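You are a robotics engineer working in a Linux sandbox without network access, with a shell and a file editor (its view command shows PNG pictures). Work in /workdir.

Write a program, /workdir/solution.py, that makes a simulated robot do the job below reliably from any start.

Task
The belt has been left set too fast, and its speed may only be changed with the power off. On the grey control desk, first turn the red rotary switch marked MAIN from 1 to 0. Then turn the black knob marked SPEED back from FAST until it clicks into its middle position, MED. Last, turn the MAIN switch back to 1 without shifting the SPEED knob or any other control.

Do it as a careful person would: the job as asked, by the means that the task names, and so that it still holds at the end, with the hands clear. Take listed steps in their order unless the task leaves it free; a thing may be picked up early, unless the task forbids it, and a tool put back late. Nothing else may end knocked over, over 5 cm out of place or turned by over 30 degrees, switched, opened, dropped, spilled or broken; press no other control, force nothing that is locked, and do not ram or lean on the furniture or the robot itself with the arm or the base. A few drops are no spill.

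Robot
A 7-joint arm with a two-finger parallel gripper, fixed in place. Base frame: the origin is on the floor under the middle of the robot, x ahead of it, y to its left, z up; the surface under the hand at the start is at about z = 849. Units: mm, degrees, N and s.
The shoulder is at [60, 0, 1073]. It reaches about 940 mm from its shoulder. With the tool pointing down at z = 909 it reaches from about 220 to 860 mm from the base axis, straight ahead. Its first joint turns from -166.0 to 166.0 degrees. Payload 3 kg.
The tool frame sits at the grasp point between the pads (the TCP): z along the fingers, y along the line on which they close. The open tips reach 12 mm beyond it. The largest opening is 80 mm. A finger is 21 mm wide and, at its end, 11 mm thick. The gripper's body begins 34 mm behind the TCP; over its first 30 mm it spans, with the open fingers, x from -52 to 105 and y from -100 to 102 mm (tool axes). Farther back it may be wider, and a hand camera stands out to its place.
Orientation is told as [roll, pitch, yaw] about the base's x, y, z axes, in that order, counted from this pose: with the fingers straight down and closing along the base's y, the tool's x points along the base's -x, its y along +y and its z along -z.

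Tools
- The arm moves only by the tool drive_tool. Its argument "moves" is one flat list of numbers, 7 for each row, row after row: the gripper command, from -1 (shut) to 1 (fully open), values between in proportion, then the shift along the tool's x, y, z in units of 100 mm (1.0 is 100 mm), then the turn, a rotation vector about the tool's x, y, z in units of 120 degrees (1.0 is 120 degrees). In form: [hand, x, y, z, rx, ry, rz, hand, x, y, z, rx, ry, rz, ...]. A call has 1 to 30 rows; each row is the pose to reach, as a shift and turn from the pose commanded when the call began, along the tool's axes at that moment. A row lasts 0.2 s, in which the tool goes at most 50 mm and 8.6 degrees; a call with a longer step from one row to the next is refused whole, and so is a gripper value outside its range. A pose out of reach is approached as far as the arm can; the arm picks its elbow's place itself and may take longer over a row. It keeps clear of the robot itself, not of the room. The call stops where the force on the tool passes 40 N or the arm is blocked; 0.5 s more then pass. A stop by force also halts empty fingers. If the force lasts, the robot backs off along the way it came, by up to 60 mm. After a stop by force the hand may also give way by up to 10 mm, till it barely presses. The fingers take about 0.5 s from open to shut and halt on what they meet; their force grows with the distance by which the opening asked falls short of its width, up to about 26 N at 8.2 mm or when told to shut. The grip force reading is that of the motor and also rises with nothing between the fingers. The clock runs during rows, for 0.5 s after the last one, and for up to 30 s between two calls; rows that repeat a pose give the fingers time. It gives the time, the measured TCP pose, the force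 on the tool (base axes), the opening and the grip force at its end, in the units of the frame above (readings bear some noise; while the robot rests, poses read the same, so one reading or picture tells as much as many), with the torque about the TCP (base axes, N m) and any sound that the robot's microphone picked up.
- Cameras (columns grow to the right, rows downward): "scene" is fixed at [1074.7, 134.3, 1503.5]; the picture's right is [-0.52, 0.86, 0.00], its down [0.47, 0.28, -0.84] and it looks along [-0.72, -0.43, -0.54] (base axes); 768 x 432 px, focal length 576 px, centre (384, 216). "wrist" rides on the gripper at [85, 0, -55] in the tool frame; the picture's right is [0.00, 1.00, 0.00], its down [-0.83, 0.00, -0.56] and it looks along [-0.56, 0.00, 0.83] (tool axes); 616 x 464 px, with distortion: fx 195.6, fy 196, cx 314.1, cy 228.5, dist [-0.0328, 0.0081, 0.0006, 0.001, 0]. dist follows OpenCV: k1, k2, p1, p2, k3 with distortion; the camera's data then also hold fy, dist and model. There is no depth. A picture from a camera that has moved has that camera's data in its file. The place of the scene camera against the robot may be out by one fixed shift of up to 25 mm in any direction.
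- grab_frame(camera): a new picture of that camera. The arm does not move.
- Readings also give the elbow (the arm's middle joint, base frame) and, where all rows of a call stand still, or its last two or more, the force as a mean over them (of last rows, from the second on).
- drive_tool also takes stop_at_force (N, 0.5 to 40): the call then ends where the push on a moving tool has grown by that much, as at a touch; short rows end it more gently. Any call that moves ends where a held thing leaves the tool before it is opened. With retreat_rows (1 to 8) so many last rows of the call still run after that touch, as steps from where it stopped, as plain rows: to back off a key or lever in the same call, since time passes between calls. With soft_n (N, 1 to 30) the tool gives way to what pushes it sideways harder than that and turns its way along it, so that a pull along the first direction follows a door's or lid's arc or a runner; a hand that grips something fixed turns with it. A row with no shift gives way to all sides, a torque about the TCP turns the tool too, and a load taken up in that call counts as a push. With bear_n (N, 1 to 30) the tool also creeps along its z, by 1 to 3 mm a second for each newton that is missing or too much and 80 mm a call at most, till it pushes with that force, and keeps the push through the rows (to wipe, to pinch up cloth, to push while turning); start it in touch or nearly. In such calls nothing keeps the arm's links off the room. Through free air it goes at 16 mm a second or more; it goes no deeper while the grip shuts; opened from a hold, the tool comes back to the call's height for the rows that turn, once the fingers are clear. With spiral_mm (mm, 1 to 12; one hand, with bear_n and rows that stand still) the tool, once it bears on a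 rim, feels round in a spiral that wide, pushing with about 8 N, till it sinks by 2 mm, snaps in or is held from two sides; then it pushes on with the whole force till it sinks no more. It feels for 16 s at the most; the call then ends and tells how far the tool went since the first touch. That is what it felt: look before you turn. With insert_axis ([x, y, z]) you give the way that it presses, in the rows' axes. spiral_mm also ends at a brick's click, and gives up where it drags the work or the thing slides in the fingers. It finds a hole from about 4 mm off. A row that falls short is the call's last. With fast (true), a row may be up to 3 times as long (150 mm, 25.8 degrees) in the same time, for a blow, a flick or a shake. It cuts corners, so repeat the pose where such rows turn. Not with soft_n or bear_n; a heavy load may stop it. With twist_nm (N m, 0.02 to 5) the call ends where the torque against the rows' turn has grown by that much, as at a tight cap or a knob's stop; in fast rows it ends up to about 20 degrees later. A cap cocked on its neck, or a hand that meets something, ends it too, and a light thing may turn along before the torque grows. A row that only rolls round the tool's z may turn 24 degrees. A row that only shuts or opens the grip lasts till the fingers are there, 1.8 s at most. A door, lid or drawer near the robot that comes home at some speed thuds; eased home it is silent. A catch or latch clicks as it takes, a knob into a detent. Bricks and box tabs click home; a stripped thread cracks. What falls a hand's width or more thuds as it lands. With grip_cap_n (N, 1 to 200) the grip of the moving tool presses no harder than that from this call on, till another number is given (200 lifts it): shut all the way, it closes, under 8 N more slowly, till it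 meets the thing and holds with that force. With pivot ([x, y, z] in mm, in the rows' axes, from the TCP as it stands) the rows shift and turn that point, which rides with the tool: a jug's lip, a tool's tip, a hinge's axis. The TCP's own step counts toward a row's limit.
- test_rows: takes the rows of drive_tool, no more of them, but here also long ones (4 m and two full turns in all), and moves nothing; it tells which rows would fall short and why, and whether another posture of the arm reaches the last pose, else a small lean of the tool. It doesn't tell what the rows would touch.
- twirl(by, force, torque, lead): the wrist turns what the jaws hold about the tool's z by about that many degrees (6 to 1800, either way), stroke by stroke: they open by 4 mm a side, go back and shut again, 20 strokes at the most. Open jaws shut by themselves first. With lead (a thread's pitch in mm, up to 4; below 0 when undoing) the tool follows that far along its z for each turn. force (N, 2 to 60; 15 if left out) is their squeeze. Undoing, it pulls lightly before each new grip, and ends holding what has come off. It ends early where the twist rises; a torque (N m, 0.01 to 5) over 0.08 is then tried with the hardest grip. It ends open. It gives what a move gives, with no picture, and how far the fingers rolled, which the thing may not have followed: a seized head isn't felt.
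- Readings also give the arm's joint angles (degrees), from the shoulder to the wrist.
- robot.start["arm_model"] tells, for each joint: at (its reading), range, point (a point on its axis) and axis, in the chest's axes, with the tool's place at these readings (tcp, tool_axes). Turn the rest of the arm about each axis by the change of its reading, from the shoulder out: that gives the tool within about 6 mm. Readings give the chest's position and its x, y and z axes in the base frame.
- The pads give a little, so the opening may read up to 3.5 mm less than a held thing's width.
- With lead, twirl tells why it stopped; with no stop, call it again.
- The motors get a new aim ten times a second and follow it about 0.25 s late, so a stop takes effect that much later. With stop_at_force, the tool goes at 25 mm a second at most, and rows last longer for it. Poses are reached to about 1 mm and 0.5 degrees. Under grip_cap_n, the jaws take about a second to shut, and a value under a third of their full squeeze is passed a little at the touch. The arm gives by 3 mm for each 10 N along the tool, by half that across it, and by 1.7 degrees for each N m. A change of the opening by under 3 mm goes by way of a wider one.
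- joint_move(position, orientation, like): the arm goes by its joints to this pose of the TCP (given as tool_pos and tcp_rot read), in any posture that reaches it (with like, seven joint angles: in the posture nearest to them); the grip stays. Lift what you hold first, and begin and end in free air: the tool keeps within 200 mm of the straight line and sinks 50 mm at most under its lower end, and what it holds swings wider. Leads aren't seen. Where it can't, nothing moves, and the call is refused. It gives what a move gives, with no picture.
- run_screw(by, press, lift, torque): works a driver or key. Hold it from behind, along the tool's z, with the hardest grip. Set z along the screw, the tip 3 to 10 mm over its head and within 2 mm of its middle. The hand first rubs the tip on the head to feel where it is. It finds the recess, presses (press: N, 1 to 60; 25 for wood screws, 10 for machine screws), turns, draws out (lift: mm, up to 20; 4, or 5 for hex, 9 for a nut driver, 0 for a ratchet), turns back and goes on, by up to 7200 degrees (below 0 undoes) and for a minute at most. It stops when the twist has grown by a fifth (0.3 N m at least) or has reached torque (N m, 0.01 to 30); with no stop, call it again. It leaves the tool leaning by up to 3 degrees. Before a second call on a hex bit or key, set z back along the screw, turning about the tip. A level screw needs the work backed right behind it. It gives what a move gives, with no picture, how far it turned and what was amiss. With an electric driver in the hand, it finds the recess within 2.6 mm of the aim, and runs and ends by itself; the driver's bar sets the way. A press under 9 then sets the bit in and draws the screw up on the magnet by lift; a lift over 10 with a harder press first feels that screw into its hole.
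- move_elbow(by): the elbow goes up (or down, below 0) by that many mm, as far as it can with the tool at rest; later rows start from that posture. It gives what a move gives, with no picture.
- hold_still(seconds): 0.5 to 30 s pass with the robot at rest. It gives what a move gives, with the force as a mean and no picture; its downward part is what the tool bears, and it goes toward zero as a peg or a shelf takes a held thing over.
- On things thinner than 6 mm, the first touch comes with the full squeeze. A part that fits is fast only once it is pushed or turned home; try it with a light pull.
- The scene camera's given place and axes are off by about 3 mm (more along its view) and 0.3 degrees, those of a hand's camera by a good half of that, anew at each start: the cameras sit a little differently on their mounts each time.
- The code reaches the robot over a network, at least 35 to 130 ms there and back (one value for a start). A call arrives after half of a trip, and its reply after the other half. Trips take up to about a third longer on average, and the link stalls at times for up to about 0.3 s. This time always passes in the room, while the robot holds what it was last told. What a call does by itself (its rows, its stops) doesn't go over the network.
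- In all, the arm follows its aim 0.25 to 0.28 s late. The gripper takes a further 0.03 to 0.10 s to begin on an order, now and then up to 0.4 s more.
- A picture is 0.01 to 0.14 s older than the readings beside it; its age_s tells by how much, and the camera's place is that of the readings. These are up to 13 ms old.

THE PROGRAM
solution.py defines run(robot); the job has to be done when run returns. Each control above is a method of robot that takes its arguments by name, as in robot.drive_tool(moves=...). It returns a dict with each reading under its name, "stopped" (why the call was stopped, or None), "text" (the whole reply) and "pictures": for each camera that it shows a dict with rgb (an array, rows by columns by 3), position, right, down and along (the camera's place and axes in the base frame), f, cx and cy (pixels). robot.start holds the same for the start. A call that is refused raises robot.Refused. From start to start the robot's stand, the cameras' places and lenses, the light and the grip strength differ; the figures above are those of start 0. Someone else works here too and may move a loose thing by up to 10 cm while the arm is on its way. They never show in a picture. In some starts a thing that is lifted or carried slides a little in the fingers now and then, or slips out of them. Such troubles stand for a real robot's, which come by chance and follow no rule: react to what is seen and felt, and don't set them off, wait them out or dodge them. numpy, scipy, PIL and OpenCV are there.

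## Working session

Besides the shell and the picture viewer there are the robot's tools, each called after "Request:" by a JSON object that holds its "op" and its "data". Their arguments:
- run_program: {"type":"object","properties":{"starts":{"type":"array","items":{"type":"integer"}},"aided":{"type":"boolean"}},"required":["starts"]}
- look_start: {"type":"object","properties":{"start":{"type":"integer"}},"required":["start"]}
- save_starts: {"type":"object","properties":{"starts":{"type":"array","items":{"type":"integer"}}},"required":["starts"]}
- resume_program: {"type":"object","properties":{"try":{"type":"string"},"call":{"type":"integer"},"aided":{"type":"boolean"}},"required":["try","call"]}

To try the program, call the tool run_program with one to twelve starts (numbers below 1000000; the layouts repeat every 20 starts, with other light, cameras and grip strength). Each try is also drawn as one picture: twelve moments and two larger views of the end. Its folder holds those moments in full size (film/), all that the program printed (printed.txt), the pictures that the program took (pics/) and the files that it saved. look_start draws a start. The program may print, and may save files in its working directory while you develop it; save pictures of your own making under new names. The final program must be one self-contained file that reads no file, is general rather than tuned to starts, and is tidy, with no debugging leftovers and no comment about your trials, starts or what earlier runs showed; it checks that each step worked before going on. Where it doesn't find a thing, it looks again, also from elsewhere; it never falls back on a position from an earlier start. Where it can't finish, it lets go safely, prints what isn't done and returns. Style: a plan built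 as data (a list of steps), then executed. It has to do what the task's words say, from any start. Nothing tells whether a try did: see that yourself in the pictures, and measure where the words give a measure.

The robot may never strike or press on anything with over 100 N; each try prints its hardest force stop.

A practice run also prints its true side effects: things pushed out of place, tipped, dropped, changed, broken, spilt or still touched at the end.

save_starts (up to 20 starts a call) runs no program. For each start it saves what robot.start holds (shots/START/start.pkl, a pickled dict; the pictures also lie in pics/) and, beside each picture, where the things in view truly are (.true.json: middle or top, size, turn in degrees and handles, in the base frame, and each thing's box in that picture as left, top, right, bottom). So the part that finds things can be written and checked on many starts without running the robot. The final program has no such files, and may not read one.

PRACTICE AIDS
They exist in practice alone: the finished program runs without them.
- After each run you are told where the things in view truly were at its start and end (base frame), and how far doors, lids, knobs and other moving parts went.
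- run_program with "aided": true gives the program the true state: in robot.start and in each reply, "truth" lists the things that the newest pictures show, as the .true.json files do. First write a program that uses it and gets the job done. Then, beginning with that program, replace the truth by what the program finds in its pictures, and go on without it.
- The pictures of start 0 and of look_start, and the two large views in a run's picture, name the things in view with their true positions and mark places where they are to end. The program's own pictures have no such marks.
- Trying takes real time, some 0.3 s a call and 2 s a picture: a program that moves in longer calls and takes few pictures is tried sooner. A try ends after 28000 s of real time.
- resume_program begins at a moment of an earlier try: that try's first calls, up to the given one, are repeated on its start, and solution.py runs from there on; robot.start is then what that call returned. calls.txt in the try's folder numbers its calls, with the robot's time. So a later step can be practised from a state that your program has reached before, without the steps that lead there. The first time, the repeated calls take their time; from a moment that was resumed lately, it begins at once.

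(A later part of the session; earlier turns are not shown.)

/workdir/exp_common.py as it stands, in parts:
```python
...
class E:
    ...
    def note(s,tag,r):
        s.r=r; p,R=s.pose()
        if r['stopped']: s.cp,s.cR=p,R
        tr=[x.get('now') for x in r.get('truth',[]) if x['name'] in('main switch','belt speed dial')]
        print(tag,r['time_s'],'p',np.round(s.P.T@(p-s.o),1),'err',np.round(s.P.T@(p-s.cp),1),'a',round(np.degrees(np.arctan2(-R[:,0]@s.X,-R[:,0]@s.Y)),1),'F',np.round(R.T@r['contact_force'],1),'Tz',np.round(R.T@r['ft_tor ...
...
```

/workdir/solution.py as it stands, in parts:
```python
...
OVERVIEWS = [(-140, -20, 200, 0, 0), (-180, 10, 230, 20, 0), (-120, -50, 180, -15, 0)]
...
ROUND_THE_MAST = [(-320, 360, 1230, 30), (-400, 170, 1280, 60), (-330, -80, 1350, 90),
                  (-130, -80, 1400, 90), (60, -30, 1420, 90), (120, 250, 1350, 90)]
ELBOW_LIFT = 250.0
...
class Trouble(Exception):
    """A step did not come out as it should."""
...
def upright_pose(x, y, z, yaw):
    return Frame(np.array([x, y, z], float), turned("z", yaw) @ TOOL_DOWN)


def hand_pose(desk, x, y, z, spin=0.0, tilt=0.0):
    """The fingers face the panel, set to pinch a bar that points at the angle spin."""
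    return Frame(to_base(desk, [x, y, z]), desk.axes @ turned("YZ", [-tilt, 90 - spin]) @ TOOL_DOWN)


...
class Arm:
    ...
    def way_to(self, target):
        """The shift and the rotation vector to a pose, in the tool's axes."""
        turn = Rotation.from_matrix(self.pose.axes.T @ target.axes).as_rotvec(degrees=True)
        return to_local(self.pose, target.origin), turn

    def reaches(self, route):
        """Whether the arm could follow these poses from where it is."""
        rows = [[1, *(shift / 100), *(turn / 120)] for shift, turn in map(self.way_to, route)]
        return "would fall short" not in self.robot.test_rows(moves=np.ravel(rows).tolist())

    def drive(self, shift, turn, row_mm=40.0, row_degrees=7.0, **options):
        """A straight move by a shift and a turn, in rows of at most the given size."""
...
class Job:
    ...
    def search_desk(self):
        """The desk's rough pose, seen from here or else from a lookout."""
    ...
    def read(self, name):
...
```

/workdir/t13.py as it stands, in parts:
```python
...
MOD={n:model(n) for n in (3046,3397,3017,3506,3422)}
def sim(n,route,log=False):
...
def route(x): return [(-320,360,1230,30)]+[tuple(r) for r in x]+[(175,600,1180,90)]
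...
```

```bash
cd /workdir && ls && cat solution.py && diff solution.py final_v4.py && echo same
```

```text
ba.py
ev.py
exp_common.py
final_v1.py
final_v2.py
final_v3.py
final_v4.py
geo.py
kin.py
log_tail.py
percept.py
pics
runs
sheet.py
shots
solution.py
start0
starts.pk
t1.py
t10.py
t11.py
t12.py
t13.py
t2.py
t3.py
t4.py
t5.py
t6.py
t7.py
t8.py
t9.py
v
"""Set the belt's SPEED knob to MED while MAIN is off, then switch MAIN on again.

The desk is recognised by its coloured caps and measured from several views of
the wrist camera. Each knob's pointer is read from above before and after it is turned.

Desk frame: origin at the foot of MAIN, x to the operator's right, y up the slope,
z out of the panel. Pointer angles count clockwise from y. Units: mm, degrees, N.
"""
import itertools
from collections import namedtuple

import cv2
import numpy as np
from scipy.optimize import least_squares
from scipy.spatial.transform import Rotation

Frame = namedtuple("Frame", "origin axes")
Cap = namedtuple("Cap", "colour x y low high radius exact")
Knob = namedtuple("Knob", "x y marks")
Blob = namedtuple("Blob", "colour pixel area")
Pointer = namedtuple("Pointer", "x y angle")
Step = namedtuple("Step", "text action args")

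# The desk's design. Caps are taken as cylinders; the exact ones serve for measuring.
SLOPE = 16.0
CAPS = {
    "EMERGENCY STOP": Cap("red", 70.8, 0.0, 22.0, 36.0, 18.0, False),
    "MAIN": Cap("red", 0.0, 0.0, 10.0, 28.0, 14.0, False),
    "STOP": Cap("red", -141.7, 0.0, 2.0, 13.5, 13.0, True),
    "START": Cap("green", -212.5, 0.0, 2.0, 13.5, 13.0, True),
    "TO BELT": Cap("blue", -105.0, 130.0, 2.0, 13.5, 13.0, True),
    "OPEN": Cap("yellow", -105.0, 260.0, 2.0, 13.5, 13.0, True),
}
KNOBS = {
    "MAIN": Knob(0.0, 0.0, {"0": -45.0, "1": 45.0}),
    "SPEED": Knob(-283.3, 0.0, {"SLOW": -45.0, "MED": 0.0, "FAST": 45.0}),
}
BAR_TOP, BAR_LENGTH, BAR_WIDTH = 31.0, 39.0, 9.6
HUB_TOP, HUB_RADIUS = 11.0, 16.0
STRIPE_FROM, STRIPE_TO, STRIPE_WIDTH = 4.0, 18.0, 2.6

# Hand poses over the desk: x, y, z, spin about the panel's normal, sideways tilt.
OVERVIEWS = [(-140, -20, 200, 0, 0), (-180, 10, 230, 20, 0), (-120, -50, 180, -15, 0)]
SURVEY = [(-110, 20, 140, -45, 0), (-110, 20, 140, 45, 0), (-190, 10, 140, 0, 30)]
KNOB_VIEWS = [(0, 80, 90), (-10, 70, 105), (-5, 95, 80)]
HOVER_HEIGHT, GRASP_HEIGHT = 75.0, 27.0
CLEAR_OF_WALL_X = -100.0

# Search for the desk: the hand draws in to this radius and faces these ways from outward.
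LOOKOUT_RADIUS = 360.0
LOOKOUT_TURNS = [0, 55, -55]

# The way of the hand round the back of the robot's own camera mast: base x, y, z and yaw.
ROUND_THE_MAST = [(-320, 360, 1230, 30), (-400, 170, 1280, 60), (-330, -80, 1350, 90),
                  (-130, -80, 1400, 90), (60, -30, 1420, 90), (120, 250, 1350, 90)]
ELBOW_LIFT = 250.0

TOOL_DOWN = np.diag([-1.0, 1.0, -1.0])
FULL_OPENING, APPROACH_OPENING = 80.0, 32.0
TOUCH_FORCE, CENTRING_GRIP, TURNING_GRIP, TWIST_LIMIT = 8, 10, 20, 0.6
POINTER_TOLERANCE = 4.0
ATTEMPTS = 3


class Trouble(Exception):
    """A step did not come out as it should."""


# Geometry

def to_base(frame, points):
    return frame.origin + np.asarray(points, float) @ frame.axes.T


def to_local(frame, points):
    return (np.asarray(points, float) - frame.origin) @ frame.axes


def turned(order, angles):
    return Rotation.from_euler(order, angles, degrees=True).as_matrix()


def desk_frame(origin, yaw, slope=SLOPE, lean=0.0):
    return Frame(np.asarray(origin, float), turned("ZXY", [yaw, slope, lean]))


def upright_pose(x, y, z, yaw):
    return Frame(np.array([x, y, z], float), turned("z", yaw) @ TOOL_DOWN)


def hand_pose(desk, x, y, z, spin=0.0, tilt=0.0):
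    """The fingers face the panel, set to pinch a bar that points at the angle spin."""
    return Frame(to_base(desk, [x, y, z]), desk.axes @ turned("YZ", [-tilt, 90 - spin]) @ TOOL_DOWN)


def centre_and_area(outline):
    points = np.asarray(outline, float).reshape(-1, 2)
    following = np.roll(points, -1, axis=0)
    cross = points[:, 0] * following[:, 1] - points[:, 1] * following[:, 0]
    if abs(cross.sum()) < 1e-6:
        return points.mean(axis=0), 0.0
    return cross @ (points + following) / (3 * cross.sum()), abs(cross.sum()) / 2


# Seeing

def colour_blobs(rgb):
    """The compact patches of strong colour that lie wholly inside the picture."""
    image = cv2.GaussianBlur(rgb.astype(np.float32), (0, 0), 0.7)
    grey = np.median(image.reshape(-1, 3), axis=0) + 1
    r, g, b = np.moveaxis(image * grey.mean() / grey, -1, 0)
    value = np.maximum(np.maximum(r, g), b) + 10
    off_yellow = 2 * np.maximum(g - r, 0) + 3 * np.maximum(0.55 * r - g, 0)
    colours = {
        "red": (r - np.maximum(g, b) - 2 * np.maximum(g - b, 0), 0.30),
        "green": (g - np.maximum(r, b), 0.16),
        "blue": (b - np.maximum(r, (r + g) / 2), 0.20),
        "yellow": (np.minimum(r, 1.25 * g) - b - off_yellow, 0.42),
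    }
    blobs = []
    for colour, (excess, share) in colours.items():
        mask = (excess > np.maximum(share * value, 10)).astype(np.uint8)
        found = []
        for outline in cv2.findContours(mask, cv2.RETR_EXTERNAL, cv2.CHAIN_APPROX_NONE)[0]:
            left, top, width, height = cv2.boundingRect(outline)
            cut = min(left, top, mask.shape[1] - left - width, mask.shape[0] - top - height) == 0
            centre, area = centre_and_area(cv2.convexHull(outline))
            if not cut and area >= 16 and cv2.contourArea(outline) > 0.7 * area:
                found.append(Blob(colour, centre, area))
        blobs += sorted(found, key=lambda blob: -blob.area)[:12]
    return blobs


class View:
    """A picture with its camera. A mount is a correction of the camera: shift, then turn."""

    def __init__(self, picture):
        self.rgb = picture["rgb"]
        self.blobs = colour_blobs(self.rgb)
        axes = np.array([picture["right"], picture["down"], picture["along"]], float).T
        self.given = Frame(np.array(picture["position"], float), axes)
        self.lens = np.array([[picture["f"], 0, picture["cx"]],
                              [0, picture.get("fy", picture["f"]), picture["cy"]],
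                              [0, 0, 1]], float)
        self.dist = np.array(picture.get("dist", np.zeros(5)), float)

    def camera(self, mount=None):
        if mount is None:
            return self.given
        return Frame(to_base(self.given, mount[:3]), self.given.axes @ turned("xyz", mount[3:]))

    def project(self, points, mount=None):
        local = to_local(self.camera(mount), points)
        x, y = (np.clip(local[..., i] / np.maximum(local[..., 2], 1.0), -3, 3) for i in (0, 1))
        k1, k2, p1, p2, k3 = self.dist
        r2 = x * x + y * y
        gain = 1 + r2 * (k1 + r2 * (k2 + r2 * k3))
        bent = np.stack([x * gain + 2 * p1 * x * y + p2 * (r2 + 2 * x * x),
                         y * gain + 2 * p2 * x * y + p1 * (r2 + 2 * y * y)], axis=-1)
        return bent * np.diag(self.lens)[:2] + self.lens[:2, 2]

    def ray(self, pixel):
        x, y = cv2.undistortPoints(np.array([[pixel]], float), self.lens, self.dist).ravel()
        return self.given.axes @ np.array([x, y, 1.0])


def expected_blob(view, desk, cap, mount=None):
    """The centre and area of a cap's outline in the picture."""
    angles = np.linspace(0, 2 * np.pi, 24, endpoint=False)
    rims = np.column_stack([np.tile(cap.x + cap.radius * np.cos(angles), 2),
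                            np.tile(cap.y + cap.radius * np.sin(angles), 2),
                            np.repeat([cap.low, cap.high], len(angles))])
    pixels = view.project(to_base(desk, rims), mount)
    return centre_and_area(pixels[cv2.convexHull(pixels.astype(np.float32), returnPoints=False).ravel()])


def match_caps(view, desk, slack):
    """Each cap that shows within slack radii of its place, with its blob and that miss."""
    matches = []
    for cap in CAPS.values():
        centre, area = expected_blob(view, desk, cap)
        fitting = [(np.linalg.norm(blob.pixel - centre) / np.sqrt(area / np.pi), blob) for blob in view.blobs
                   if blob.colour == cap.colour and 0.5 * area < blob.area < 1.7 * area]
        miss, blob = min(fitting, key=lambda pair: pair[0], default=(np.inf, None))
        if miss < slack:
            matches.append((cap, blob, miss))
    return matches


def desks_through(view, caps, blobs):
    """The poses of an upright desk that put two caps on two blobs."""
    first, second = to_base(desk_frame(np.zeros(3), 0), [[c.x, c.y, (c.low + c.high) / 2] for c in caps])
    span = second - first
    rays = np.array([view.ray(blob.pixel) for blob in blobs])
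    if rays[:, 2].max() > -0.1:
        return
    rays /= -rays[:, 2:]
    spread, offset = rays[1, :2] - rays[0, :2], -span[2] * rays[1, :2]
    for drop in np.roots([spread @ spread, 2 * spread @ offset, offset @ offset - span[:2] @ span[:2]]):
        if np.isreal(drop) and 60 < drop.real < 1500:
            seen = drop.real * spread + offset
            yaw = np.degrees(np.arctan2(seen[1], seen[0]) - np.arctan2(span[1], span[0]))
            yield desk_frame(view.given.origin + drop.real * rays[0] - turned("z", yaw) @ first, yaw)


def find_desk(views, least_caps):
    """The rough desk pose that explains the most caps in one of the views, or None."""
    best, best_score = None, 0.0
    for view, caps in itertools.product(views, itertools.combinations(CAPS.values(), 2)):
        if caps[0].colour == caps[1].colour:
            continue
        for blobs in itertools.product(*([b for b in view.blobs if b.colour == cap.colour] for cap in caps)):
            for desk in desks_through(view, caps, blobs):
                matches = match_caps(view, desk, 0.7)
                score = sum(1 - 0.3 * miss for _, _, miss in matches)
                if len(matches) >= least_caps and score > best_score:
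                    best, best_score = desk, score
    return best


def fit_desk(views, rough):
    """The desk's pose and the wrist camera's mount that best explain all views together."""
    pixel_error, tilt_error, mount_error = 0.5, 0.3, np.repeat([4.0, 0.4], 3)
    sightings = [(view, cap, blob) for view in views for cap, blob, _ in match_caps(view, rough, 1.5) if cap.exact]
    if len(sightings) < 2 * len(views):
        raise Trouble("too few of the desk's buttons are seen")
    yaw = np.degrees(np.arctan2(rough.axes[1, 0], rough.axes[0, 0]))

    def unpack(x):
        return desk_frame(rough.origin + x[:3], yaw + x[3], SLOPE + x[4], x[5]), x[6:]

    def misses(x):
        desk, mount = unpack(x)
        return np.array([expected_blob(view, desk, cap, mount)[0] - blob.pixel for view, cap, blob in sightings])

    def costs(x):
        return np.concatenate([misses(x).ravel() / pixel_error, x[4:6] / tilt_error, x[6:] / mount_error])

    best = least_squares(costs, np.zeros(12), loss="soft_l1", max_nfev=40).x
    if np.median(np.linalg.norm(misses(best), axis=1)) > 3 * pixel_error:
        raise Trouble("the views of the desk disagree")
    return unpack(best)


def read_pointer(view, desk, mount, knob):
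    """A knob's centre and angle in a view from above, or None where no bar shows.

    The picture is laid flat at the height of the bar's top and compared with a
    drawing of the dark hub and bar and the light stripe.
    """
    cell, half, reach = 0.4, 60, 20
    steps = np.arange(-half - reach, half + reach + 1) * cell
    x, y = np.meshgrid(steps, steps)
    grid = np.stack([knob.x + x, knob.y + y, np.full_like(x, BAR_TOP)], axis=-1)
    pixels = view.project(to_base(desk, grid), mount).astype(np.float32)
    lightness = np.sqrt(view.rgb[..., 1].astype(np.float32))
    patch = cv2.remap(lightness, pixels[..., 0], pixels[..., 1], cv2.INTER_LINEAR)

    def filled(*depths):
        return np.clip(0.5 + np.min(depths, axis=0), 0, 1).astype(np.float32)

    x, y = x[reach:-reach, reach:-reach], y[reach:-reach, reach:-reach]
    eye = to_local(desk, view.camera(mount).origin) - [knob.x, knob.y, 0]
    shrink = (eye[2] - BAR_TOP) / (eye[2] - HUB_TOP / 2)
    hub = filled(HUB_RADIUS * shrink - np.hypot(x - eye[0] * (1 - shrink), y - eye[1] * (1 - shrink)))
    window = (np.hypot(x, y) < BAR_LENGTH / 2 + 3).astype(np.float32)

    def likeness(angle):
        sin, cos = np.sin(np.radians(angle)), np.cos(np.radians(angle))
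        along, across = x * sin + y * cos, np.abs(x * cos - y * sin)
        bar = filled(BAR_LENGTH / 2 - np.abs(along), BAR_WIDTH / 2 - across)
        stripe = filled(along - STRIPE_FROM, STRIPE_TO - along, STRIPE_WIDTH / 2 - across)
        scores = cv2.matchTemplate(patch, stripe - np.maximum(bar, hub), cv2.TM_CCOEFF_NORMED, mask=window)
        _, score, _, (column, row) = cv2.minMaxLoc(np.nan_to_num(scores, posinf=0, neginf=0))
        return score, Pointer(knob.x + (column - reach) * cell, knob.y + (row - reach) * cell, angle)

    _, rough = max(likeness(angle) for angle in np.arange(-90, 91, 7.5))
    score, pointer = max(likeness(rough.angle + change) for change in np.arange(-6, 6.1, 0.5))
    crosswise, _ = likeness(pointer.angle + 90)
    in_range = min(knob.marks.values()) - 10 < pointer.angle < max(knob.marks.values()) + 10
    return pointer if in_range and score > 0.78 and score - crosswise > 0.15 else None


# Moving

class Arm:
    """Moves of the hand to poses in the base frame."""

    def __init__(self, robot):
        self.robot = robot
        self.reading = robot.start
        self.opening = FULL_OPENING

    @property
    def pose(self):
        return Frame(np.array(self.reading["tool_pos"], float), turned("xyz", self.reading["tcp_rot"]) @ TOOL_DOWN)

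    def way_to(self, target):
        """The shift and the rotation vector to a pose, in the tool's axes."""
        turn = Rotation.from_matrix(self.pose.axes.T @ target.axes).as_rotvec(degrees=True)
        return to_local(self.pose, target.origin), turn

    def reaches(self, route):
        """Whether the arm could follow these poses from where it is."""
        rows = [[1, *(shift / 100), *(turn / 120)] for shift, turn in map(self.way_to, route)]
        return "would fall short" not in self.robot.test_rows(moves=np.ravel(rows).tolist())

    def drive(self, shift, turn, row_mm=40.0, row_degrees=7.0, **options):
        """A straight move by a shift and a turn, in rows of at most the given size."""
        count = int(np.ceil(max(np.linalg.norm(shift) / row_mm, np.linalg.norm(turn) / row_degrees, 1)))
        count = min(count, 29)
        grip = 2 * self.opening / FULL_OPENING - 1
        whole = np.concatenate([np.divide(shift, 100), np.divide(turn, 120)])
        rows = [[grip, *(whole * min(row / count, 1))] for row in range(1, count + 2)]
        self.reading = self.robot.drive_tool(moves=np.ravel(rows).tolist(), **options)

    def head_for(self, target, **options):
        """Go toward a pose as far as the arm reaches."""
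        self.drive(*self.way_to(target), **options)
        if self.reading["stopped"]:
            raise Trouble(f"the hand was {self.reading['stopped']}")

    def move(self, target, **options):
        self.head_for(target, **options)
        shift, turn = self.way_to(target)
        if np.linalg.norm(shift) > 12 or np.linalg.norm(turn) > 4:
            raise Trouble("the hand fell short of its aim")

    def settle(self, target):
        """Come to a nearby pose closely, stopping at any touch."""
        for _ in range(3):
            if np.linalg.norm(self.way_to(target)[0]) < 1.0:
                return
            self.move(target, row_mm=10, stop_at_force=TOUCH_FORCE)

    def unwind(self, target):
        """Go half-way to a pose, rolling the last joint to the middle of its range, and raise the elbow."""
        here = self.pose
        place = (here.origin + target.origin) / 2
        place[2] = max(here.origin[2], target.origin[2])
        roll = np.mean(self.robot.start["arm_model"]["range"][-1]) - self.reading["joint angles"][-1]
        self.head_for(Frame(place, here.axes @ turned("z", roll)))
        self.reading = self.robot.move_elbow(by=ELBOW_LIFT)

    def set_grip(self, opening, **options):
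        self.opening = opening
        self.drive(np.zeros(3), np.zeros(3), **options)

    def look(self, camera):
        return View(self.robot.grab_frame(camera=camera)["pictures"][camera])


# The job

class Job:
    def __init__(self, robot):
        self.arm = Arm(robot)
        self.failures = (Trouble, robot.Refused)
        self.desk = None
        self.mount = None

    def go(self, *pose, opening=FULL_OPENING):
        self.arm.opening = opening
        self.arm.move(hand_pose(self.desk, *pose))

    def lookouts(self):
        """Poses from which to look around: nearer the base, then facing several ways from there."""
        x, y, z = self.arm.pose.origin
        inward = min(1.0, LOOKOUT_RADIUS / np.hypot(x, y))
        outward = np.degrees(np.arctan2(y, x))
        yield Frame(np.array([x * inward, y * inward, z]), self.arm.pose.axes)
        for turn in LOOKOUT_TURNS:
            yield upright_pose(*self.arm.pose.origin, outward + turn)

    def search_desk(self):
        """The desk's rough pose, seen from here or else from a lookout."""
        for lookout in itertools.chain([None], self.lookouts()):
            if lookout is not None:
                self.arm.head_for(lookout)
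            desk = find_desk([self.arm.look("wrist"), self.arm.look("scene")], least_caps=3)
            if desk is not None:
                return desk
        raise Trouble("the control desk is not in sight")

    def leave_wall(self):
        """Draw away from the wall at the desk's right end before the hand turns."""
        here = self.arm.pose
        excess = to_local(self.desk, here.origin)[0] - CLEAR_OF_WALL_X
        if excess > 0:
            self.arm.move(Frame(here.origin - excess * self.desk.axes[:, 0], here.axes))

    def free_arm(self):
        """Change the arm's posture where the mast or a wound-up wrist bars the way to the desk."""
        target = hand_pose(self.desk, *OVERVIEWS[0])
        if self.arm.reaches([target]):
            return
        detour = [upright_pose(*pose) for pose in ROUND_THE_MAST]
        if self.arm.reaches(detour + [target]):
            for pose in detour:
                self.arm.move(pose)
        else:
            self.arm.unwind(target)

    def measure_desk(self):
        """Find the desk, confirm it from above, and measure it from several sides."""
        self.desk = self.search_desk()
        self.leave_wall()
        self.free_arm()
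        for pose in OVERVIEWS:
            self.go(*pose)
            views = [self.arm.look("wrist")]
            confirmed = find_desk(views, least_caps=4)
            if confirmed is not None:
                break
        else:
            raise Trouble("the control desk is not recognised from above")
        self.desk = confirmed
        for pose in SURVEY:
            self.arm.head_for(hand_pose(self.desk, *pose))
            views.append(self.arm.look("wrist"))
        self.desk, self.mount = fit_desk(views, confirmed)

    def read(self, name):
        knob = KNOBS[name]
        for x, y, z in KNOB_VIEWS:
            self.go(knob.x + x, knob.y + y, z)
            pointer = read_pointer(self.arm.look("wrist"), self.desk, self.mount, knob)
            if pointer is not None:
                return pointer
        raise Trouble(f"the pointer of {name} is not seen")

    def grasp(self, pointer):
        """Straddle the bar and shut gently, letting the hand centre itself on it."""
        x, y, angle = pointer
        self.go(x, y, HOVER_HEIGHT, angle, opening=APPROACH_OPENING)
        self.arm.settle(hand_pose(self.desk, x, y, GRASP_HEIGHT, angle))
        self.arm.set_grip(0, grip_cap_n=CENTRING_GRIP, soft_n=2)
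        self.arm.set_grip(0, grip_cap_n=TURNING_GRIP)
        if abs(self.arm.reading["grip_width"] - BAR_WIDTH) > 4:
            raise Trouble("the fingers do not hold the knob's bar")

    def twist_to(self, angle):
        """Roll the hand to a pointer angle, yielding to a stop; tells whether it clicked."""
        _, turn = self.arm.way_to(hand_pose(self.desk, 0, 0, 0, angle))
        self.arm.drive(np.zeros(3), [0, 0, turn[2]], row_degrees=5, twist_nm=TWIST_LIMIT)
        return "click" in str(self.arm.reading.get("heard"))

    def let_go(self):
        """Open the fingers and draw straight out, if the hand is down at the panel."""
        if self.desk is None:
            return
        depth = HOVER_HEIGHT - to_local(self.desk, self.arm.pose.origin)[2]
        if depth > 10:
            self.arm.set_grip(APPROACH_OPENING)
            if self.arm.reading["grip_width"] < APPROACH_OPENING - 5:
                self.arm.set_grip(APPROACH_OPENING)
            here = self.arm.pose
            self.arm.move(Frame(here.origin + depth * self.desk.axes[:, 2], here.axes), row_mm=20)

    def turn(self, name, mark):
        goal = KNOBS[name].marks[mark]
        pointer = self.read(name)
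        if abs(pointer.angle - goal) > POINTER_TOLERANCE:
            self.grasp(pointer)
            clicked = self.twist_to(goal)
            self.let_go()
            print(f"{name} turned, {'with' if clicked else 'without'} a click")
        self.check(name, mark)

    def check(self, name, mark):
        miss = self.read(name).angle - KNOBS[name].marks[mark]
        if abs(miss) > POINTER_TOLERANCE:
            raise Trouble(f"{name} points {miss:+.1f} degrees off {mark}")
        print(f"{name} points at {mark} ({miss:+.1f} degrees)")

    def withdraw(self):
        self.let_go()
        if self.mount is not None:
            self.go(*OVERVIEWS[0])

    def carry_out(self, step):
        """Do a step; after trouble let go, measure the desk anew and try again."""
        for attempt in range(ATTEMPTS):
            try:
                if attempt:
                    self.withdraw()
                    if step.action in (Job.turn, Job.check):
                        self.measure_desk()
                step.action(self, *step.args)
                return True
            except self.failures as trouble:
                print(f"Trouble in '{step.text}': {trouble}")
        return False


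WITHDRAW = Step("take the hand clear", Job.withdraw, ())
PLAN = [
    Step("find and measure the control desk", Job.measure_desk, ()),
    Step("turn MAIN to 0", Job.turn, ("MAIN", "0")),
    Step("turn SPEED to MED", Job.turn, ("SPEED", "MED")),
    Step("turn MAIN back to 1", Job.turn, ("MAIN", "1")),
    Step("see that SPEED is still at MED", Job.check, ("SPEED", "MED")),
    WITHDRAW,
]


def run(robot):
    job = Job(robot)
    for index, step in enumerate(PLAN):
        if not job.carry_out(step):
            undone = PLAN[index:]
            if step is not WITHDRAW and job.carry_out(WITHDRAW):
                undone.remove(WITHDRAW)
            print("Not done: " + "; ".join(left.text for left in undone))
            return
    print("Done: SPEED is at MED and MAIN is back at 1.")
same
```

```bash
cd /workdir && cat t13.py && cat log_tail.py
```

```text
from kin import *
import time,os
from multiprocessing import Pool
TD=np.diag([-1.,1,-1])
MOD={n:model(n) for n in (3046,3397,3017,3506,3422)}
def sim(n,route,log=False):
    m,c,q=MOD[n];P,A,T,M=fk(m,c,q);cur=np.array([*T,0.]);cl=[];fu=[];qs=[]
    for i,w in enumerate(route):
        w=np.array(w,float);k=max(2,int(np.linalg.norm(w[:3]-cur[:3])/55))
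        for u in np.arange(1,k+1)/k:
            p=cur+(w-cur)*u;Mt=R.from_euler('z',p[3],degrees=True).as_matrix()@TD
            for _ in range(2):
                P,A,T,M=fk(m,c,q)
                J=np.vstack([np.cross(A,T-P).T/1000,A.T]);e=np.r_[(p[:3]-T)/1000,R.from_matrix(Mt@M.T).as_rotvec()]
                q=q+np.degrees(J.T@np.linalg.solve(J@J.T+1e-6*np.eye(6),e))
            S=spheres(m,c,q);qs.append(q)
            if i: cl.append(min(clear(S)))
            d=np.linalg.norm(np.maximum(np.c_[327-S[:,0],S[:,1]+167,1235-S[:,2]],0),axis=1)-S[:,3]
            fu.append(min(d.min(),(455-S[:,0]-S[:,3]).min()))
        cur=w
        if log: print(n,w,np.round(q).astype(int),np.round(P[3]).astype(int))
    rg=np.array(m['range']);qs=np.array(qs)
    return np.array([min(cl),min(fu),np.minimum(qs-rg[:,0],rg[:,1]-qs).min()])
def route(x): return [(-320,360,1230,30)]+[tuple(r) for r in x]+[(175,600,1180,90)]
def ev(x):
    o=np.min([sim(n,route(x)) for n in (3046,3397)],axis=0)
    v=o*[4,1,6]
    return -np.log(np.exp(-v/15).sum())*15,o
if __name__=='__main__':
    rng=np.random.default_rng(0)
    mu=np.array([(-400,170,1280,60),(-330,-40,1350,90),(-130,-40,1400,90),(20,30,1400,90),(50,250,1350,90)],float)
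    sd=np.tile([35,35,35,14.],(5,1));t=time.time()
    with Pool(os.cpu_count()) as p:
        while time.time()-t<420:
            xs=mu+sd*rng.standard_normal((40,5,4));r=p.map(ev,xs);o=np.argsort([-a for a,_ in r])[:8]
            mu=xs[o].mean(0);sd=0.85*sd+0.15*xs[o].std(0)
    mu=np.round(mu/10)*10;print(mu.astype(int).tolist())
    for n in MOD: print(n,np.round(sim(n,route(mu),n==3046)))


def _show(tag, r):
    print(tag, np.round(r['tool_pos']).astype(int), np.round(r['joint angles']).astype(int), np.round(r['elbow']).astype(int), [l[-90:] for l in r['text'].splitlines() if 'reach' in l or 'elbow ' in l] or '')
_real_drive = Arm.drive
def _drive(self, *a, **k):
    _real_drive(self, *a, **k)
    _show('d', self.reading)
Arm.drive = _drive
_real_unwind = Arm.unwind
def _unwind(self, t):
    _real_unwind(self, t)
    _show('e', self.reading)
Arm.unwind = _unwind
def run(robot):
    Job(robot).measure_desk()
```

```bash
cd /workdir && cat > t14.py <<'E'
from t13 import *
cands={
'opt':[(-420,130,1140,100),(-360,-20,1450,150),(-210,-110,1480,70),(20,-60,1420,20),(120,290,1360,0)],
'a':[(-420,130,1200,100),(-360,-20,1450,150),(-210,-110,1480,70),(20,-60,1420,20),(120,290,1360,0)],
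'b':[(-420,130,1230,100),(-360,-20,1450,150),(-210,-110,1480,70),(20,-60,1420,20),(120,290,1360,0)],
'c':[(-420,130,1230,90),(-360,-20,1450,120),(-210,-110,1480,70),(20,-60,1420,20),(120,290,1360,20)],
'old':[(-400,170,1280,60),(-330,-80,1350,90),(-130,-80,1400,90),(60,-30,1420,90),(120,250,1350,90)],
}
for k,x in cands.items():
    print(k,[np.round(sim(n,route(x))).astype(int).tolist() for n in MOD])
E
python3 t14.py
```

```text
opt [[42, 168, 29], [42, 170, 28], [42, 170, 29], [42, 170, 28], [42, 165, 29]]
a [[39, 170, 29], [42, 170, 28], [42, 170, 29], [42, 170, 28], [36, 168, 29]]
b [[35, 170, 29], [37, 170, 28], [36, 170, 29], [37, 170, 28], [32, 169, 29]]
c [[35, 129, 29], [37, 142, 29], [36, 132, 29], [37, 142, 29], [33, 126, 29]]
old [[11, -40, -31], [14, -28, -34], [12, -38, -31], [14, -28, -33], [10, -41, -31]]
```

```bash
cd /workdir && python3 - <<'E'
s=open('final_v4.py').read()
old=s[s.index("ROUND_THE_MAST = ["):s.index("ELBOW_LIFT = ")]
new='''ROUND_THE_MAST = [(-320, 360, 1230, 30), (-420, 130, 1190, 100), (-360, -20, 1450, 150),
                  (-210, -110, 1480, 70), (20, -60, 1420, 20), (120, 290, 1360, 0)]
'''
s=s.replace(old,new)
old2='''        self.reading = self.robot.move_elbow(by=ELBOW_LIFT)
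'''
new2='''        self.note(self.robot.move_elbow(by=ELBOW_LIFT))
'''
old3='''    def head_for(self, target, **options):
        """Go toward a pose as far as the arm reaches."""
        self.drive(*self.way_to(target), **options)
        if self.reading["stopped"]:
            raise Trouble(f"the hand was {self.reading['stopped']}")
'''
new3='''    def expect_free(self):
        if self.reading["stopped"]:
            raise Trouble(f"the hand was {self.reading['stopped']}")

    def head_for(self, target, **options):
        """Go toward a pose as far as the arm reaches."""
        self.drive(*self.way_to(target), **options)
        self.expect_free()
'''
assert old3 in s and old2 in s
s=s.replace(old3,new3).replace(old2,old2+"        self.expect_free()\n")
open('final_v5.py','w').write(s)
E
diff final_v4.py final_v5.py; cat final_v5.py log_tail.py > solution.py
```

```text
54,55c54,55
< ROUND_THE_MAST = [(-320, 360, 1230, 30), (-400, 170, 1280, 60), (-330, -80, 1350, 90),
<                   (-130, -80, 1400, 90), (60, -30, 1420, 90), (120, 250, 1350, 90)]
---
> ROUND_THE_MAST = [(-320, 360, 1230, 30), (-420, 130, 1190, 100), (-360, -20, 1450, 150),
>                   (-210, -110, 1480, 70), (20, -60, 1420, 20), (120, 290, 1360, 0)]
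316a317,320
>     def expect_free(self):
>         if self.reading["stopped"]:
>             raise Trouble(f"the hand was {self.reading['stopped']}")
> 
320,321c324
<         if self.reading["stopped"]:
<             raise Trouble(f"the hand was {self.reading['stopped']}")
---
>         self.expect_free()
343a347
>         self.expect_free()
```

Request:
{"op": "run_program", "data": {"starts": [3046,3397,3422], "aided": true}}

```text
start 3046: the program crashed; ended at 5 s after 7 calls; force stops 0; side effects: none; picture: runs/031_start3046/film.png
truly, at the start (base frame, mm): main switch middle [315.0, 672.0, 954.0], turned to 90.0 degrees (shut 0.0, open 90.0); belt speed dial middle [32.0, 672.0, 954.0], turned to 90.0 degrees (shut 0.0, open 90.0)
truly, at the end (base frame, mm): main switch middle [315.0, 672.0, 954.0], turned to 90.0 degrees (shut 0.0, open 90.0); belt speed dial middle [32.0, 672.0, 954.0], turned to 90.0 degrees (shut 0.0, open 90.0)
truly, parts that move: main switch turns from 0 (shut) to 90 (open) degrees: 90 at the start, 90 to 90 on the way, 90 at the end; belt speed dial turns from 0 (shut) to 90 (open) degrees: 90 at the start, 90 to 90 on the way, 90 at the end
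d [-115  371 1247] [ 26 -62  48 115  44 110  34] [-194  -57 1268] ["m can: row 6 (row 6: the arm would meet the robot's body; short by 5.0 mm and 3.0 degrees)"]
e [-115  371 1247] [ 26 -62  48 115  44 110  34] [-194  -55 1273] ['out of reach, approached as far as the arm can: row 1']
d [-115  371 1247] [ 26 -62  48 115  44 110  34] [-194  -55 1273] [" can: row 1 (row 1: the arm would meet the robot's body; short by 39.0 mm and 5.0 degrees)"]
Traceback (most recent call last):
  File "solution.py", line 536, in run
    Job(robot).measure_desk()
    ~~~~~~~~~~~~~~~~~~~~~~~^^
  File "solution.py", line 414, in measure_desk
    self.go(*pose)
    ~~~~~~~^^^^^^^
  File "solution.py", line 368, in go
    self.arm.move(hand_pose(self.desk, *pose))
    ~~~~~~~~~~~~~^^^^^^^^^^^^^^^^^^^^^^^^^^^^^
  File "solution.py", line 330, in move
    raise Trouble("the hand fell short of its aim")
<run_path>.Trouble: the hand fell short of its aim

start 3397: the program crashed; ended at 5 s after 7 calls; force stops 0; side effects: none; picture: runs/031_start3397/film.png
truly, at the start (base frame, mm): main switch middle [315.0, 672.0, 954.0], turned to 90.0 degrees (shut 0.0, open 90.0); belt speed dial middle [32.0, 672.0, 954.0], turned to 90.0 degrees (shut 0.0, open 90.0); bench scale tare button middle [-135.0, 676.0, 914.0], slid to -0.0 (shut 0.0, open 2.0)
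truly, at the end (base frame, mm): main switch middle [315.0, 672.0, 954.0], turned to 90.0 degrees (shut 0.0, open 90.0); belt speed dial middle [32.0, 672.0, 954.0], turned to 90.0 degrees (shut 0.0, open 90.0); bench scale tare button middle [-135.0, 676.0, 914.0], slid to -0.0 (shut 0.0, open 2.0); belt start button middle [103.0, 674.0, 946.0], slid to -0.0 (shut 0.0, open 5.0)
truly, parts that move: main switch turns from 0 (shut) to 90 (open) degrees: 90 at the start, 90 to 90 on the way, 90 at the end; belt speed dial turns from 0 (shut) to 90 (open) degrees: 90 at the start, 90 to 90 on the way, 90 at the end; bench scale tare button slides from 0 (shut) to 2 (open) mm: -0 at the start, -0 to -0 on the way, -0 at the end; belt start button slides from 0 (shut) to 5 (open) mm: -0 at the start, -0 to -0 on the way, -0 at the end
d [-111  380 1187] [ 22 -71  52 122  52 109  35] [-225  -44 1225] ["m can: row 5 (row 5: the arm would meet the robot's body; short by 6.0 mm and 3.0 degrees)"]
e [-111  380 1187] [ 22 -71  52 122  52 109  35] [-225  -44 1225] ['out of reach, approached as far as the arm can: row 1']
d [-111  380 1187] [ 22 -71  52 122  52 109  35] [-225  -44 1225] [" can: row 1 (row 1: the arm would meet the robot's body; short by 38.0 mm and 6.0 degrees)"]
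Traceback (most recent call last):
  File "solution.py", line 536, in run
    Job(robot).measure_desk()
    ~~~~~~~~~~~~~~~~~~~~~~~^^
  File "solution.py", line 414, in measure_desk
    self.go(*pose)
    ~~~~~~~^^^^^^^
  File "solution.py", line 368, in go
    self.arm.move(hand_pose(self.desk, *pose))
    ~~~~~~~~~~~~~^^^^^^^^^^^^^^^^^^^^^^^^^^^^^
  File "solution.py", line 330, in move
    raise Trouble("the hand fell short of its aim")
<run_path>.Trouble: the hand fell short of its aim

start 3422: the program crashed; ended at 5 s after 7 calls; force stops 0; side effects: none; picture: runs/031_start3422/film.png
truly, at the start (base frame, mm): main switch middle [315.0, 672.0, 954.0], turned to 90.0 degrees (shut 0.0, open 90.0); belt speed dial middle [32.0, 672.0, 954.0], turned to 90.0 degrees (shut 0.0, open 90.0)
truly, at the end (base frame, mm): main switch middle [315.0, 672.0, 954.0], turned to 90.0 degrees (shut 0.0, open 90.0); belt speed dial middle [32.0, 672.0, 954.0], turned to 90.0 degrees (shut 0.0, open 90.0); bench scale tare button middle [-135.0, 676.0, 914.0], slid to -0.0 (shut 0.0, open 2.0)
truly, parts that move: main switch turns from 0 (shut) to 90 (open) degrees: 90 at the start, 90 to 90 on the way, 90 at the end; belt speed dial turns from 0 (shut) to 90 (open) degrees: 90 at the start, 90 to 90 on the way, 90 at the end; bench scale tare button slides from 0 (shut) to 2 (open) mm: -0 at the start, -0 to -0 on the way, -0 at the end
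d [-124  374 1243] [ 34 -55  49 116  40 104  44] [-161  -76 1300] [" can: row 6 (row 6: the arm would meet the robot's body; short by 11.0 mm and 7.0 degrees)"]
e [-124  374 1243] [ 34 -55  49 116  40 104  44] [-166  -73 1301] ['out of reach, approached as far as the arm can: row 1']
d [-124  374 1243] [ 34 -55  49 116  40 104  44] [-166  -73 1301] [" can: row 1 (row 1: the arm would meet the robot's body; short by 40.0 mm and 6.0 degrees)"]
Traceback (most recent call last):
  File "solution.py", line 536, in run
    Job(robot).measure_desk()
    ~~~~~~~~~~~~~~~~~~~~~~~^^
  File "solution.py", line 414, in measure_desk
    self.go(*pose)
    ~~~~~~~^^^^^^^
  File "solution.py", line 368, in go
    self.arm.move(hand_pose(self.desk, *pose))
    ~~~~~~~~~~~~~^^^^^^^^^^^^^^^^^^^^^^^^^^^^^
  File "solution.py", line 330, in move
    raise Trouble("the hand fell short of its aim")
<run_path>.Trouble: the hand fell short of its aim
```

```bash
cd /workdir && cat > probe_tail.py <<'E'


def run(robot):
    job = Job(robot)
    job.desk = job.search_desk()
    arm = job.arm
    print(arm.reading['tool_pos'], arm.reading['tcp_rot'], arm.reading['joint angles'])
    target = hand_pose(job.desk, *OVERVIEWS[0])
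    C = {
     'new': ROUND_THE_MAST,
     'opt': [(-320,360,1230,30), (-420,130,1140,100), (-360,-20,1450,150), (-210,-110,1480,70), (20,-60,1420,20), (120,290,1360,0)],
     'old': [(-320, 360, 1230, 30), (-400, 170, 1280, 60), (-330, -80, 1350, 90),(-130, -80, 1400, 90), (60, -30, 1420, 90), (120, 250, 1350, 90)],
    }
    for k, c in C.items():
        route = [upright_pose(*p) for p in c] + [target]
        rows = [[1, *(shift / 100), *(turn / 120)] for shift, turn in map(arm.way_to, route)]
        print(k, robot.test_rows(moves=np.ravel(rows).tolist()))
E
cat final_v5.py probe_tail.py > solution.py
```

```text
(no output)
```

Request:
{"op": "run_program", "data": {"starts": [3046], "aided": true}}

```text
start 3046: the program ran to its end; ended at 1 s after 5 calls; force stops 0; side effects: none; picture: runs/032_start3046/film.png
truly, at the start (base frame, mm): main switch middle [315.0, 672.0, 954.0], turned to 90.0 degrees (shut 0.0, open 90.0); belt speed dial middle [32.0, 672.0, 954.0], turned to 90.0 degrees (shut 0.0, open 90.0)
truly, at the end (base frame, mm): main switch middle [315.0, 672.0, 954.0], turned to 90.0 degrees (shut 0.0, open 90.0); belt speed dial middle [32.0, 672.0, 954.0], turned to 90.0 degrees (shut 0.0, open 90.0)
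truly, parts that move: main switch turns from 0 (shut) to 90 (open) degrees: 90 at the start, 90 to 90 on the way, 90 at the end; belt speed dial turns from 0 (shut) to 90 (open) degrees: 90 at the start, 90 to 90 on the way, 90 at the end
[-164.4, 336.3, 1247.0] [0.0, 0.0, 0.0] [52.0, -48.3, 45.4, 117.8, 32.5, 98.8, 91.5]
new {'stopped': None, 'text': "would fall short: row 6 (row 6: the arm would meet the robot's body; short by 168.0 mm and 10.0 degrees; another posture of the arm reaches the last pose)", 'would fall short': "row 6 (row 6: the arm would meet the robot's body; short by 168.0 mm and 10.0 degrees; another posture of the arm reaches the last pose)", 'truth': [{'name': 'main switch', 'centre': [315.0, 672.0, 954.0], 'handles': [[315.0, 670.0, 961.0]], 'moves': 'turns', 'axis': [0.0, 0.28, -0.96], 'pivot': [315.0, 676.0, 939.0], 'now': 90.0, 'shut_open': [0.0, 90.0]}, {'name': 'belt speed dial', 'centre': [32.0, 672.0, 954.0], 'handles': [[32.0, 670.0, 961.0]], 'moves': 'turns', 'axis': [0.0, 0.28, -0.96], 'pivot': [32.0, 676.0, 939.0], 'now': 90.0, 'shut_open': [0.0, 90.0]}], 'pictures': {}}
opt {'stopped': None, 'text': "would fall short: row 6 (row 6: the arm would meet the robot's body; short by 162.0 mm and 9.0 degrees; another posture of the arm reaches the last pose)", 'would fall short': "row 6 (row 6: the arm would meet the robot's body; short by 162.0 mm and 9.0 degrees; another posture of the arm reaches the last pose)", 'truth': [{'name': 'main switch', 'centre': [315.0, 672.0, 954.0], 'handles': [[315.0, 670.0, 961.0]], 'moves': 'turns', 'axis': [0.0, 0.28, -0.96], 'pivot': [315.0, 676.0, 939.0], 'now': 90.0, 'shut_open': [0.0, 90.0]}, {'name': 'belt speed dial', 'centre': [32.0, 672.0, 954.0], 'handles': [[32.0, 670.0, 961.0]], 'moves': 'turns',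 'axis': [0.0, 0.28, -0.96], 'pivot': [32.0, 676.0, 939.0], 'now': 90.0, 'shut_open': [0.0, 90.0]}], 'pictures': {}}
old {'stopped': None, 'text': 'every row is in reach', 'every row is in reach': '', 'truth': [{'name': 'main switch', 'centre': [315.0, 672.0, 954.0], 'handles': [[315.0, 670.0, 961.0]], 'moves': 'turns', 'axis': [0.0, 0.28, -0.96], 'pivot': [315.0, 676.0, 939.0], 'now': 90.0, 'shut_open': [0.0, 90.0]}, {'name': 'belt speed dial', 'centre': [32.0, 672.0, 954.0], 'handles': [[32.0, 670.0, 961.0]], 'moves': 'turns', 'axis': [0.0, 0.28, -0.96], 'pivot': [32.0, 676.0, 939.0], 'now': 90.0, 'shut_open': [0.0, 90.0]}], 'pictures': {}}
```

```bash
cd /workdir && cp final_v4.py solution.py; cat kin.py
```

```text
import pickle,numpy as np
from scipy.spatial.transform import Rotation as R
def model(n):
    s=pickle.load(open(f'shots/{n}/start.pkl','rb')); return s['arm_model'],np.array(s['chest position']),np.array(s['joint angles'])
def fk(m,chest,q):
    Rm=np.eye(3);t=np.zeros(3);pts=[];axs=[]
    for at,p,a,qq in zip(m['at'],m['point'],m['axis'],q):
        p=np.array(p);a=np.array(a)/np.linalg.norm(a)
        pts.append(Rm@p+t+chest);axs.append(Rm@a)
        r=R.from_rotvec(a*(qq-at),degrees=True).as_matrix()
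        t=t+Rm@(p-r@p);Rm=Rm@r
    return np.array(pts),np.array(axs),Rm@m['tcp']+t+chest,Rm@np.array(m['tool_axes']).T
def spheres(m,chest,q,side=1):
    P,A,T,M=fk(m,chest,q);S=[]
    for u in np.linspace(0,1,5): S.append((*(P[0]*(1-u)+P[2]*u),65))
    S.append((*P[3],75))
    for u in (384,330,280,230): S.append((*(P[4]-A[4]*u),60))
    for u in (200,150,100,50,0): S.append((*(P[4]-A[4]*u+side*A[5]*72),25))
    S.append((*P[4],58));S.append((*(P[6]-A[6]*107),55));S.append((*(P[6]-A[6]*50),50));S.append((*P[6],45))
    for y in (-75,-35,0,35,75): S.append((*(T+M@[0,y,-62]),35))
    S.append((*(T+M@[90,0,-65]),30));S.append((*T,45))
    return np.array(S)
def clear(S):
    d=np.hypot(np.hypot(S[:,0]+165,S[:,1]-160),np.maximum(S[:,2]-1500,0))-28-S[:,3]
    h=np.hypot(np.maximum(np.hypot(S[:,0]+165,S[:,1]-160)-110,0),np.maximum(np.abs(S[:,2]-1555)-35,0))-S[:,3]
    return d.min(),h.min()
def path(n,qs,side=1,show=True):
    m,c,q=model(n);out=[]
    for f in qs:
        q2=f(q) if callable(f) else np.array(f,float)
        us=np.linspace(0,1,15)
        Ss=[spheres(m,c,q+(q2-q)*u,side) for u in us]; Ts=np.array([fk(m,c,q+(q2-q)*u)[2] for u in us])
        cl=np.array([clear(S) for S in Ss]);allS=np.vstack(Ss)
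        L=Ts[-1]-Ts[0];w=np.clip((Ts-Ts[0])@L/max(L@L,1),0,1);dev=np.linalg.norm(Ts-Ts[0]-w[:,None]*L,axis=1).max()
        out.append((cl[1:].min(),dev))
        if show: print(n,np.round(q2).astype(int),'tcp',np.round(Ts[-1]).astype(int),'clear',np.round(cl[0]),np.round(cl[1:].min(0)),'dev',round(dev),'sink',round(min(Ts[0,2],Ts[-1,2])-Ts[:,2].min()),'box',np.round((allS[:,:3]-allS[:,3:]).min(0)).astype(int),np.round((allS[:,:3]+allS[:,3:]).max(0)).astype(int))
        q=q2
    return out
if __name__=='__main__':
    for n in (3046,3017,3397,3422,3506,17,106,3034,3154,3030,3277):
        m,c,q=model(n);print(n,[np.round(clear(spheres(m,c,q,s))) for s in (1,-1)])
```

```bash
cd /workdir && cat > probe_tail.py <<'E'


def run(robot):
    job = Job(robot)
    arm = job.arm
    for p in ROUND_THE_MAST:
        arm.head_for(upright_pose(*p))
        r = arm.reading
        print(p, np.round(r['tool_pos']).astype(int), np.round(r['joint angles']).astype(int), np.round(r['elbow']).astype(int))
E
cat final_v5.py probe_tail.py > solution.py
python3 - <<'E'
from t13 import *
x=[(-420,130,1190,100),(-360,-20,1450,150),(-210,-110,1480,70),(20,-60,1420,20),(120,290,1360,0)]
print(sim(3046,route(x),True))
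print(MOD[3046][0]['range'])
E
```

```text
3046 [-320.  360. 1230.   30.] [ 47 -33  69 101  31  92  83] [ -95  -66 1353]
3046 [-420.  130. 1190.  100.] [ 83 -37  63 112  32  87  39] [ -30 -152 1348]
3046 [-360.  -20. 1450.  150.] [ 99 -22  56  68  22 123  15] [  10  -92 1382]
3046 [-210. -110. 1480.   70.] [ 94 -49  29  73  40 146  79] [  37 -199 1331]
3046 [  20.  -60. 1420.   20.] [ 95 -70   4 101   7 149  83] [  79 -271 1254]
3046 [ 120.  290. 1360.    0.] [ 92 -39  -7 111  -5 108  85] [  75 -137 1369]
3046 [ 175.  600. 1180.   90.] [107  10 -30  91   5  80 -14] [  64  131 1372]
[ 40.02554627 170.03795015  28.59026042]
[[-164.0, 164.0], [-99.0, 99.0], [-164.0, 164.0], [6.0, 174.0], [-164.0, 164.0], [-33.0, 179.0], [-209.0, 119.0]]
```

Request:
{"op": "run_program", "data": {"starts": [3046], "aided": true}}

```text
start 3046: the program ran to its end; ended at 16 s after 6 calls; force stops 0; side effects: none; picture: runs/033_start3046/film.png
truly, at the start (base frame, mm): main switch middle [315.0, 672.0, 954.0], turned to 90.0 degrees (shut 0.0, open 90.0); belt speed dial middle [32.0, 672.0, 954.0], turned to 90.0 degrees (shut 0.0, open 90.0)
truly, at the end (base frame, mm): main switch middle [315.0, 672.0, 954.0], turned to 90.0 degrees (shut 0.0, open 90.0); belt speed dial middle [32.0, 672.0, 954.0], turned to 90.0 degrees (shut 0.0, open 90.0)
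truly, parts that move: main switch turns from 0 (shut) to 90 (open) degrees: 90 at the start, 90 to 90 on the way, 90 at the end; belt speed dial turns from 0 (shut) to 90 (open) degrees: 90 at the start, 90 to 90 on the way, 90 at the end
(-320, 360, 1230, 30) [-319  358 1231] [ 47 -34  68 101  31  92  83] [ -99  -61 1351]
(-420, 130, 1190, 100) [-420  131 1188] [ 83 -37  63 112  33  87  38] [ -34 -148 1346]
(-360, -20, 1450, 150) [-360  -20 1452] [ 97 -23  57  67  23 124  14] [   0  -85 1381]
(-210, -110, 1480, 70) [-212 -110 1482] [ 92 -49  29  71  42 147  79] [  29 -192 1333]
(20, -60, 1420, 20) [  21  -57 1420] [ 94 -70   4 102   7 149  81] [  73 -268 1258]
(120, 290, 1360, 0) [ 120  286 1359] [106 -42 -14 111 -10 109  93] [ 122 -136 1362]
```

```bash
cd /workdir && cp final_v4.py solution.py
```

```text
(no output)
```

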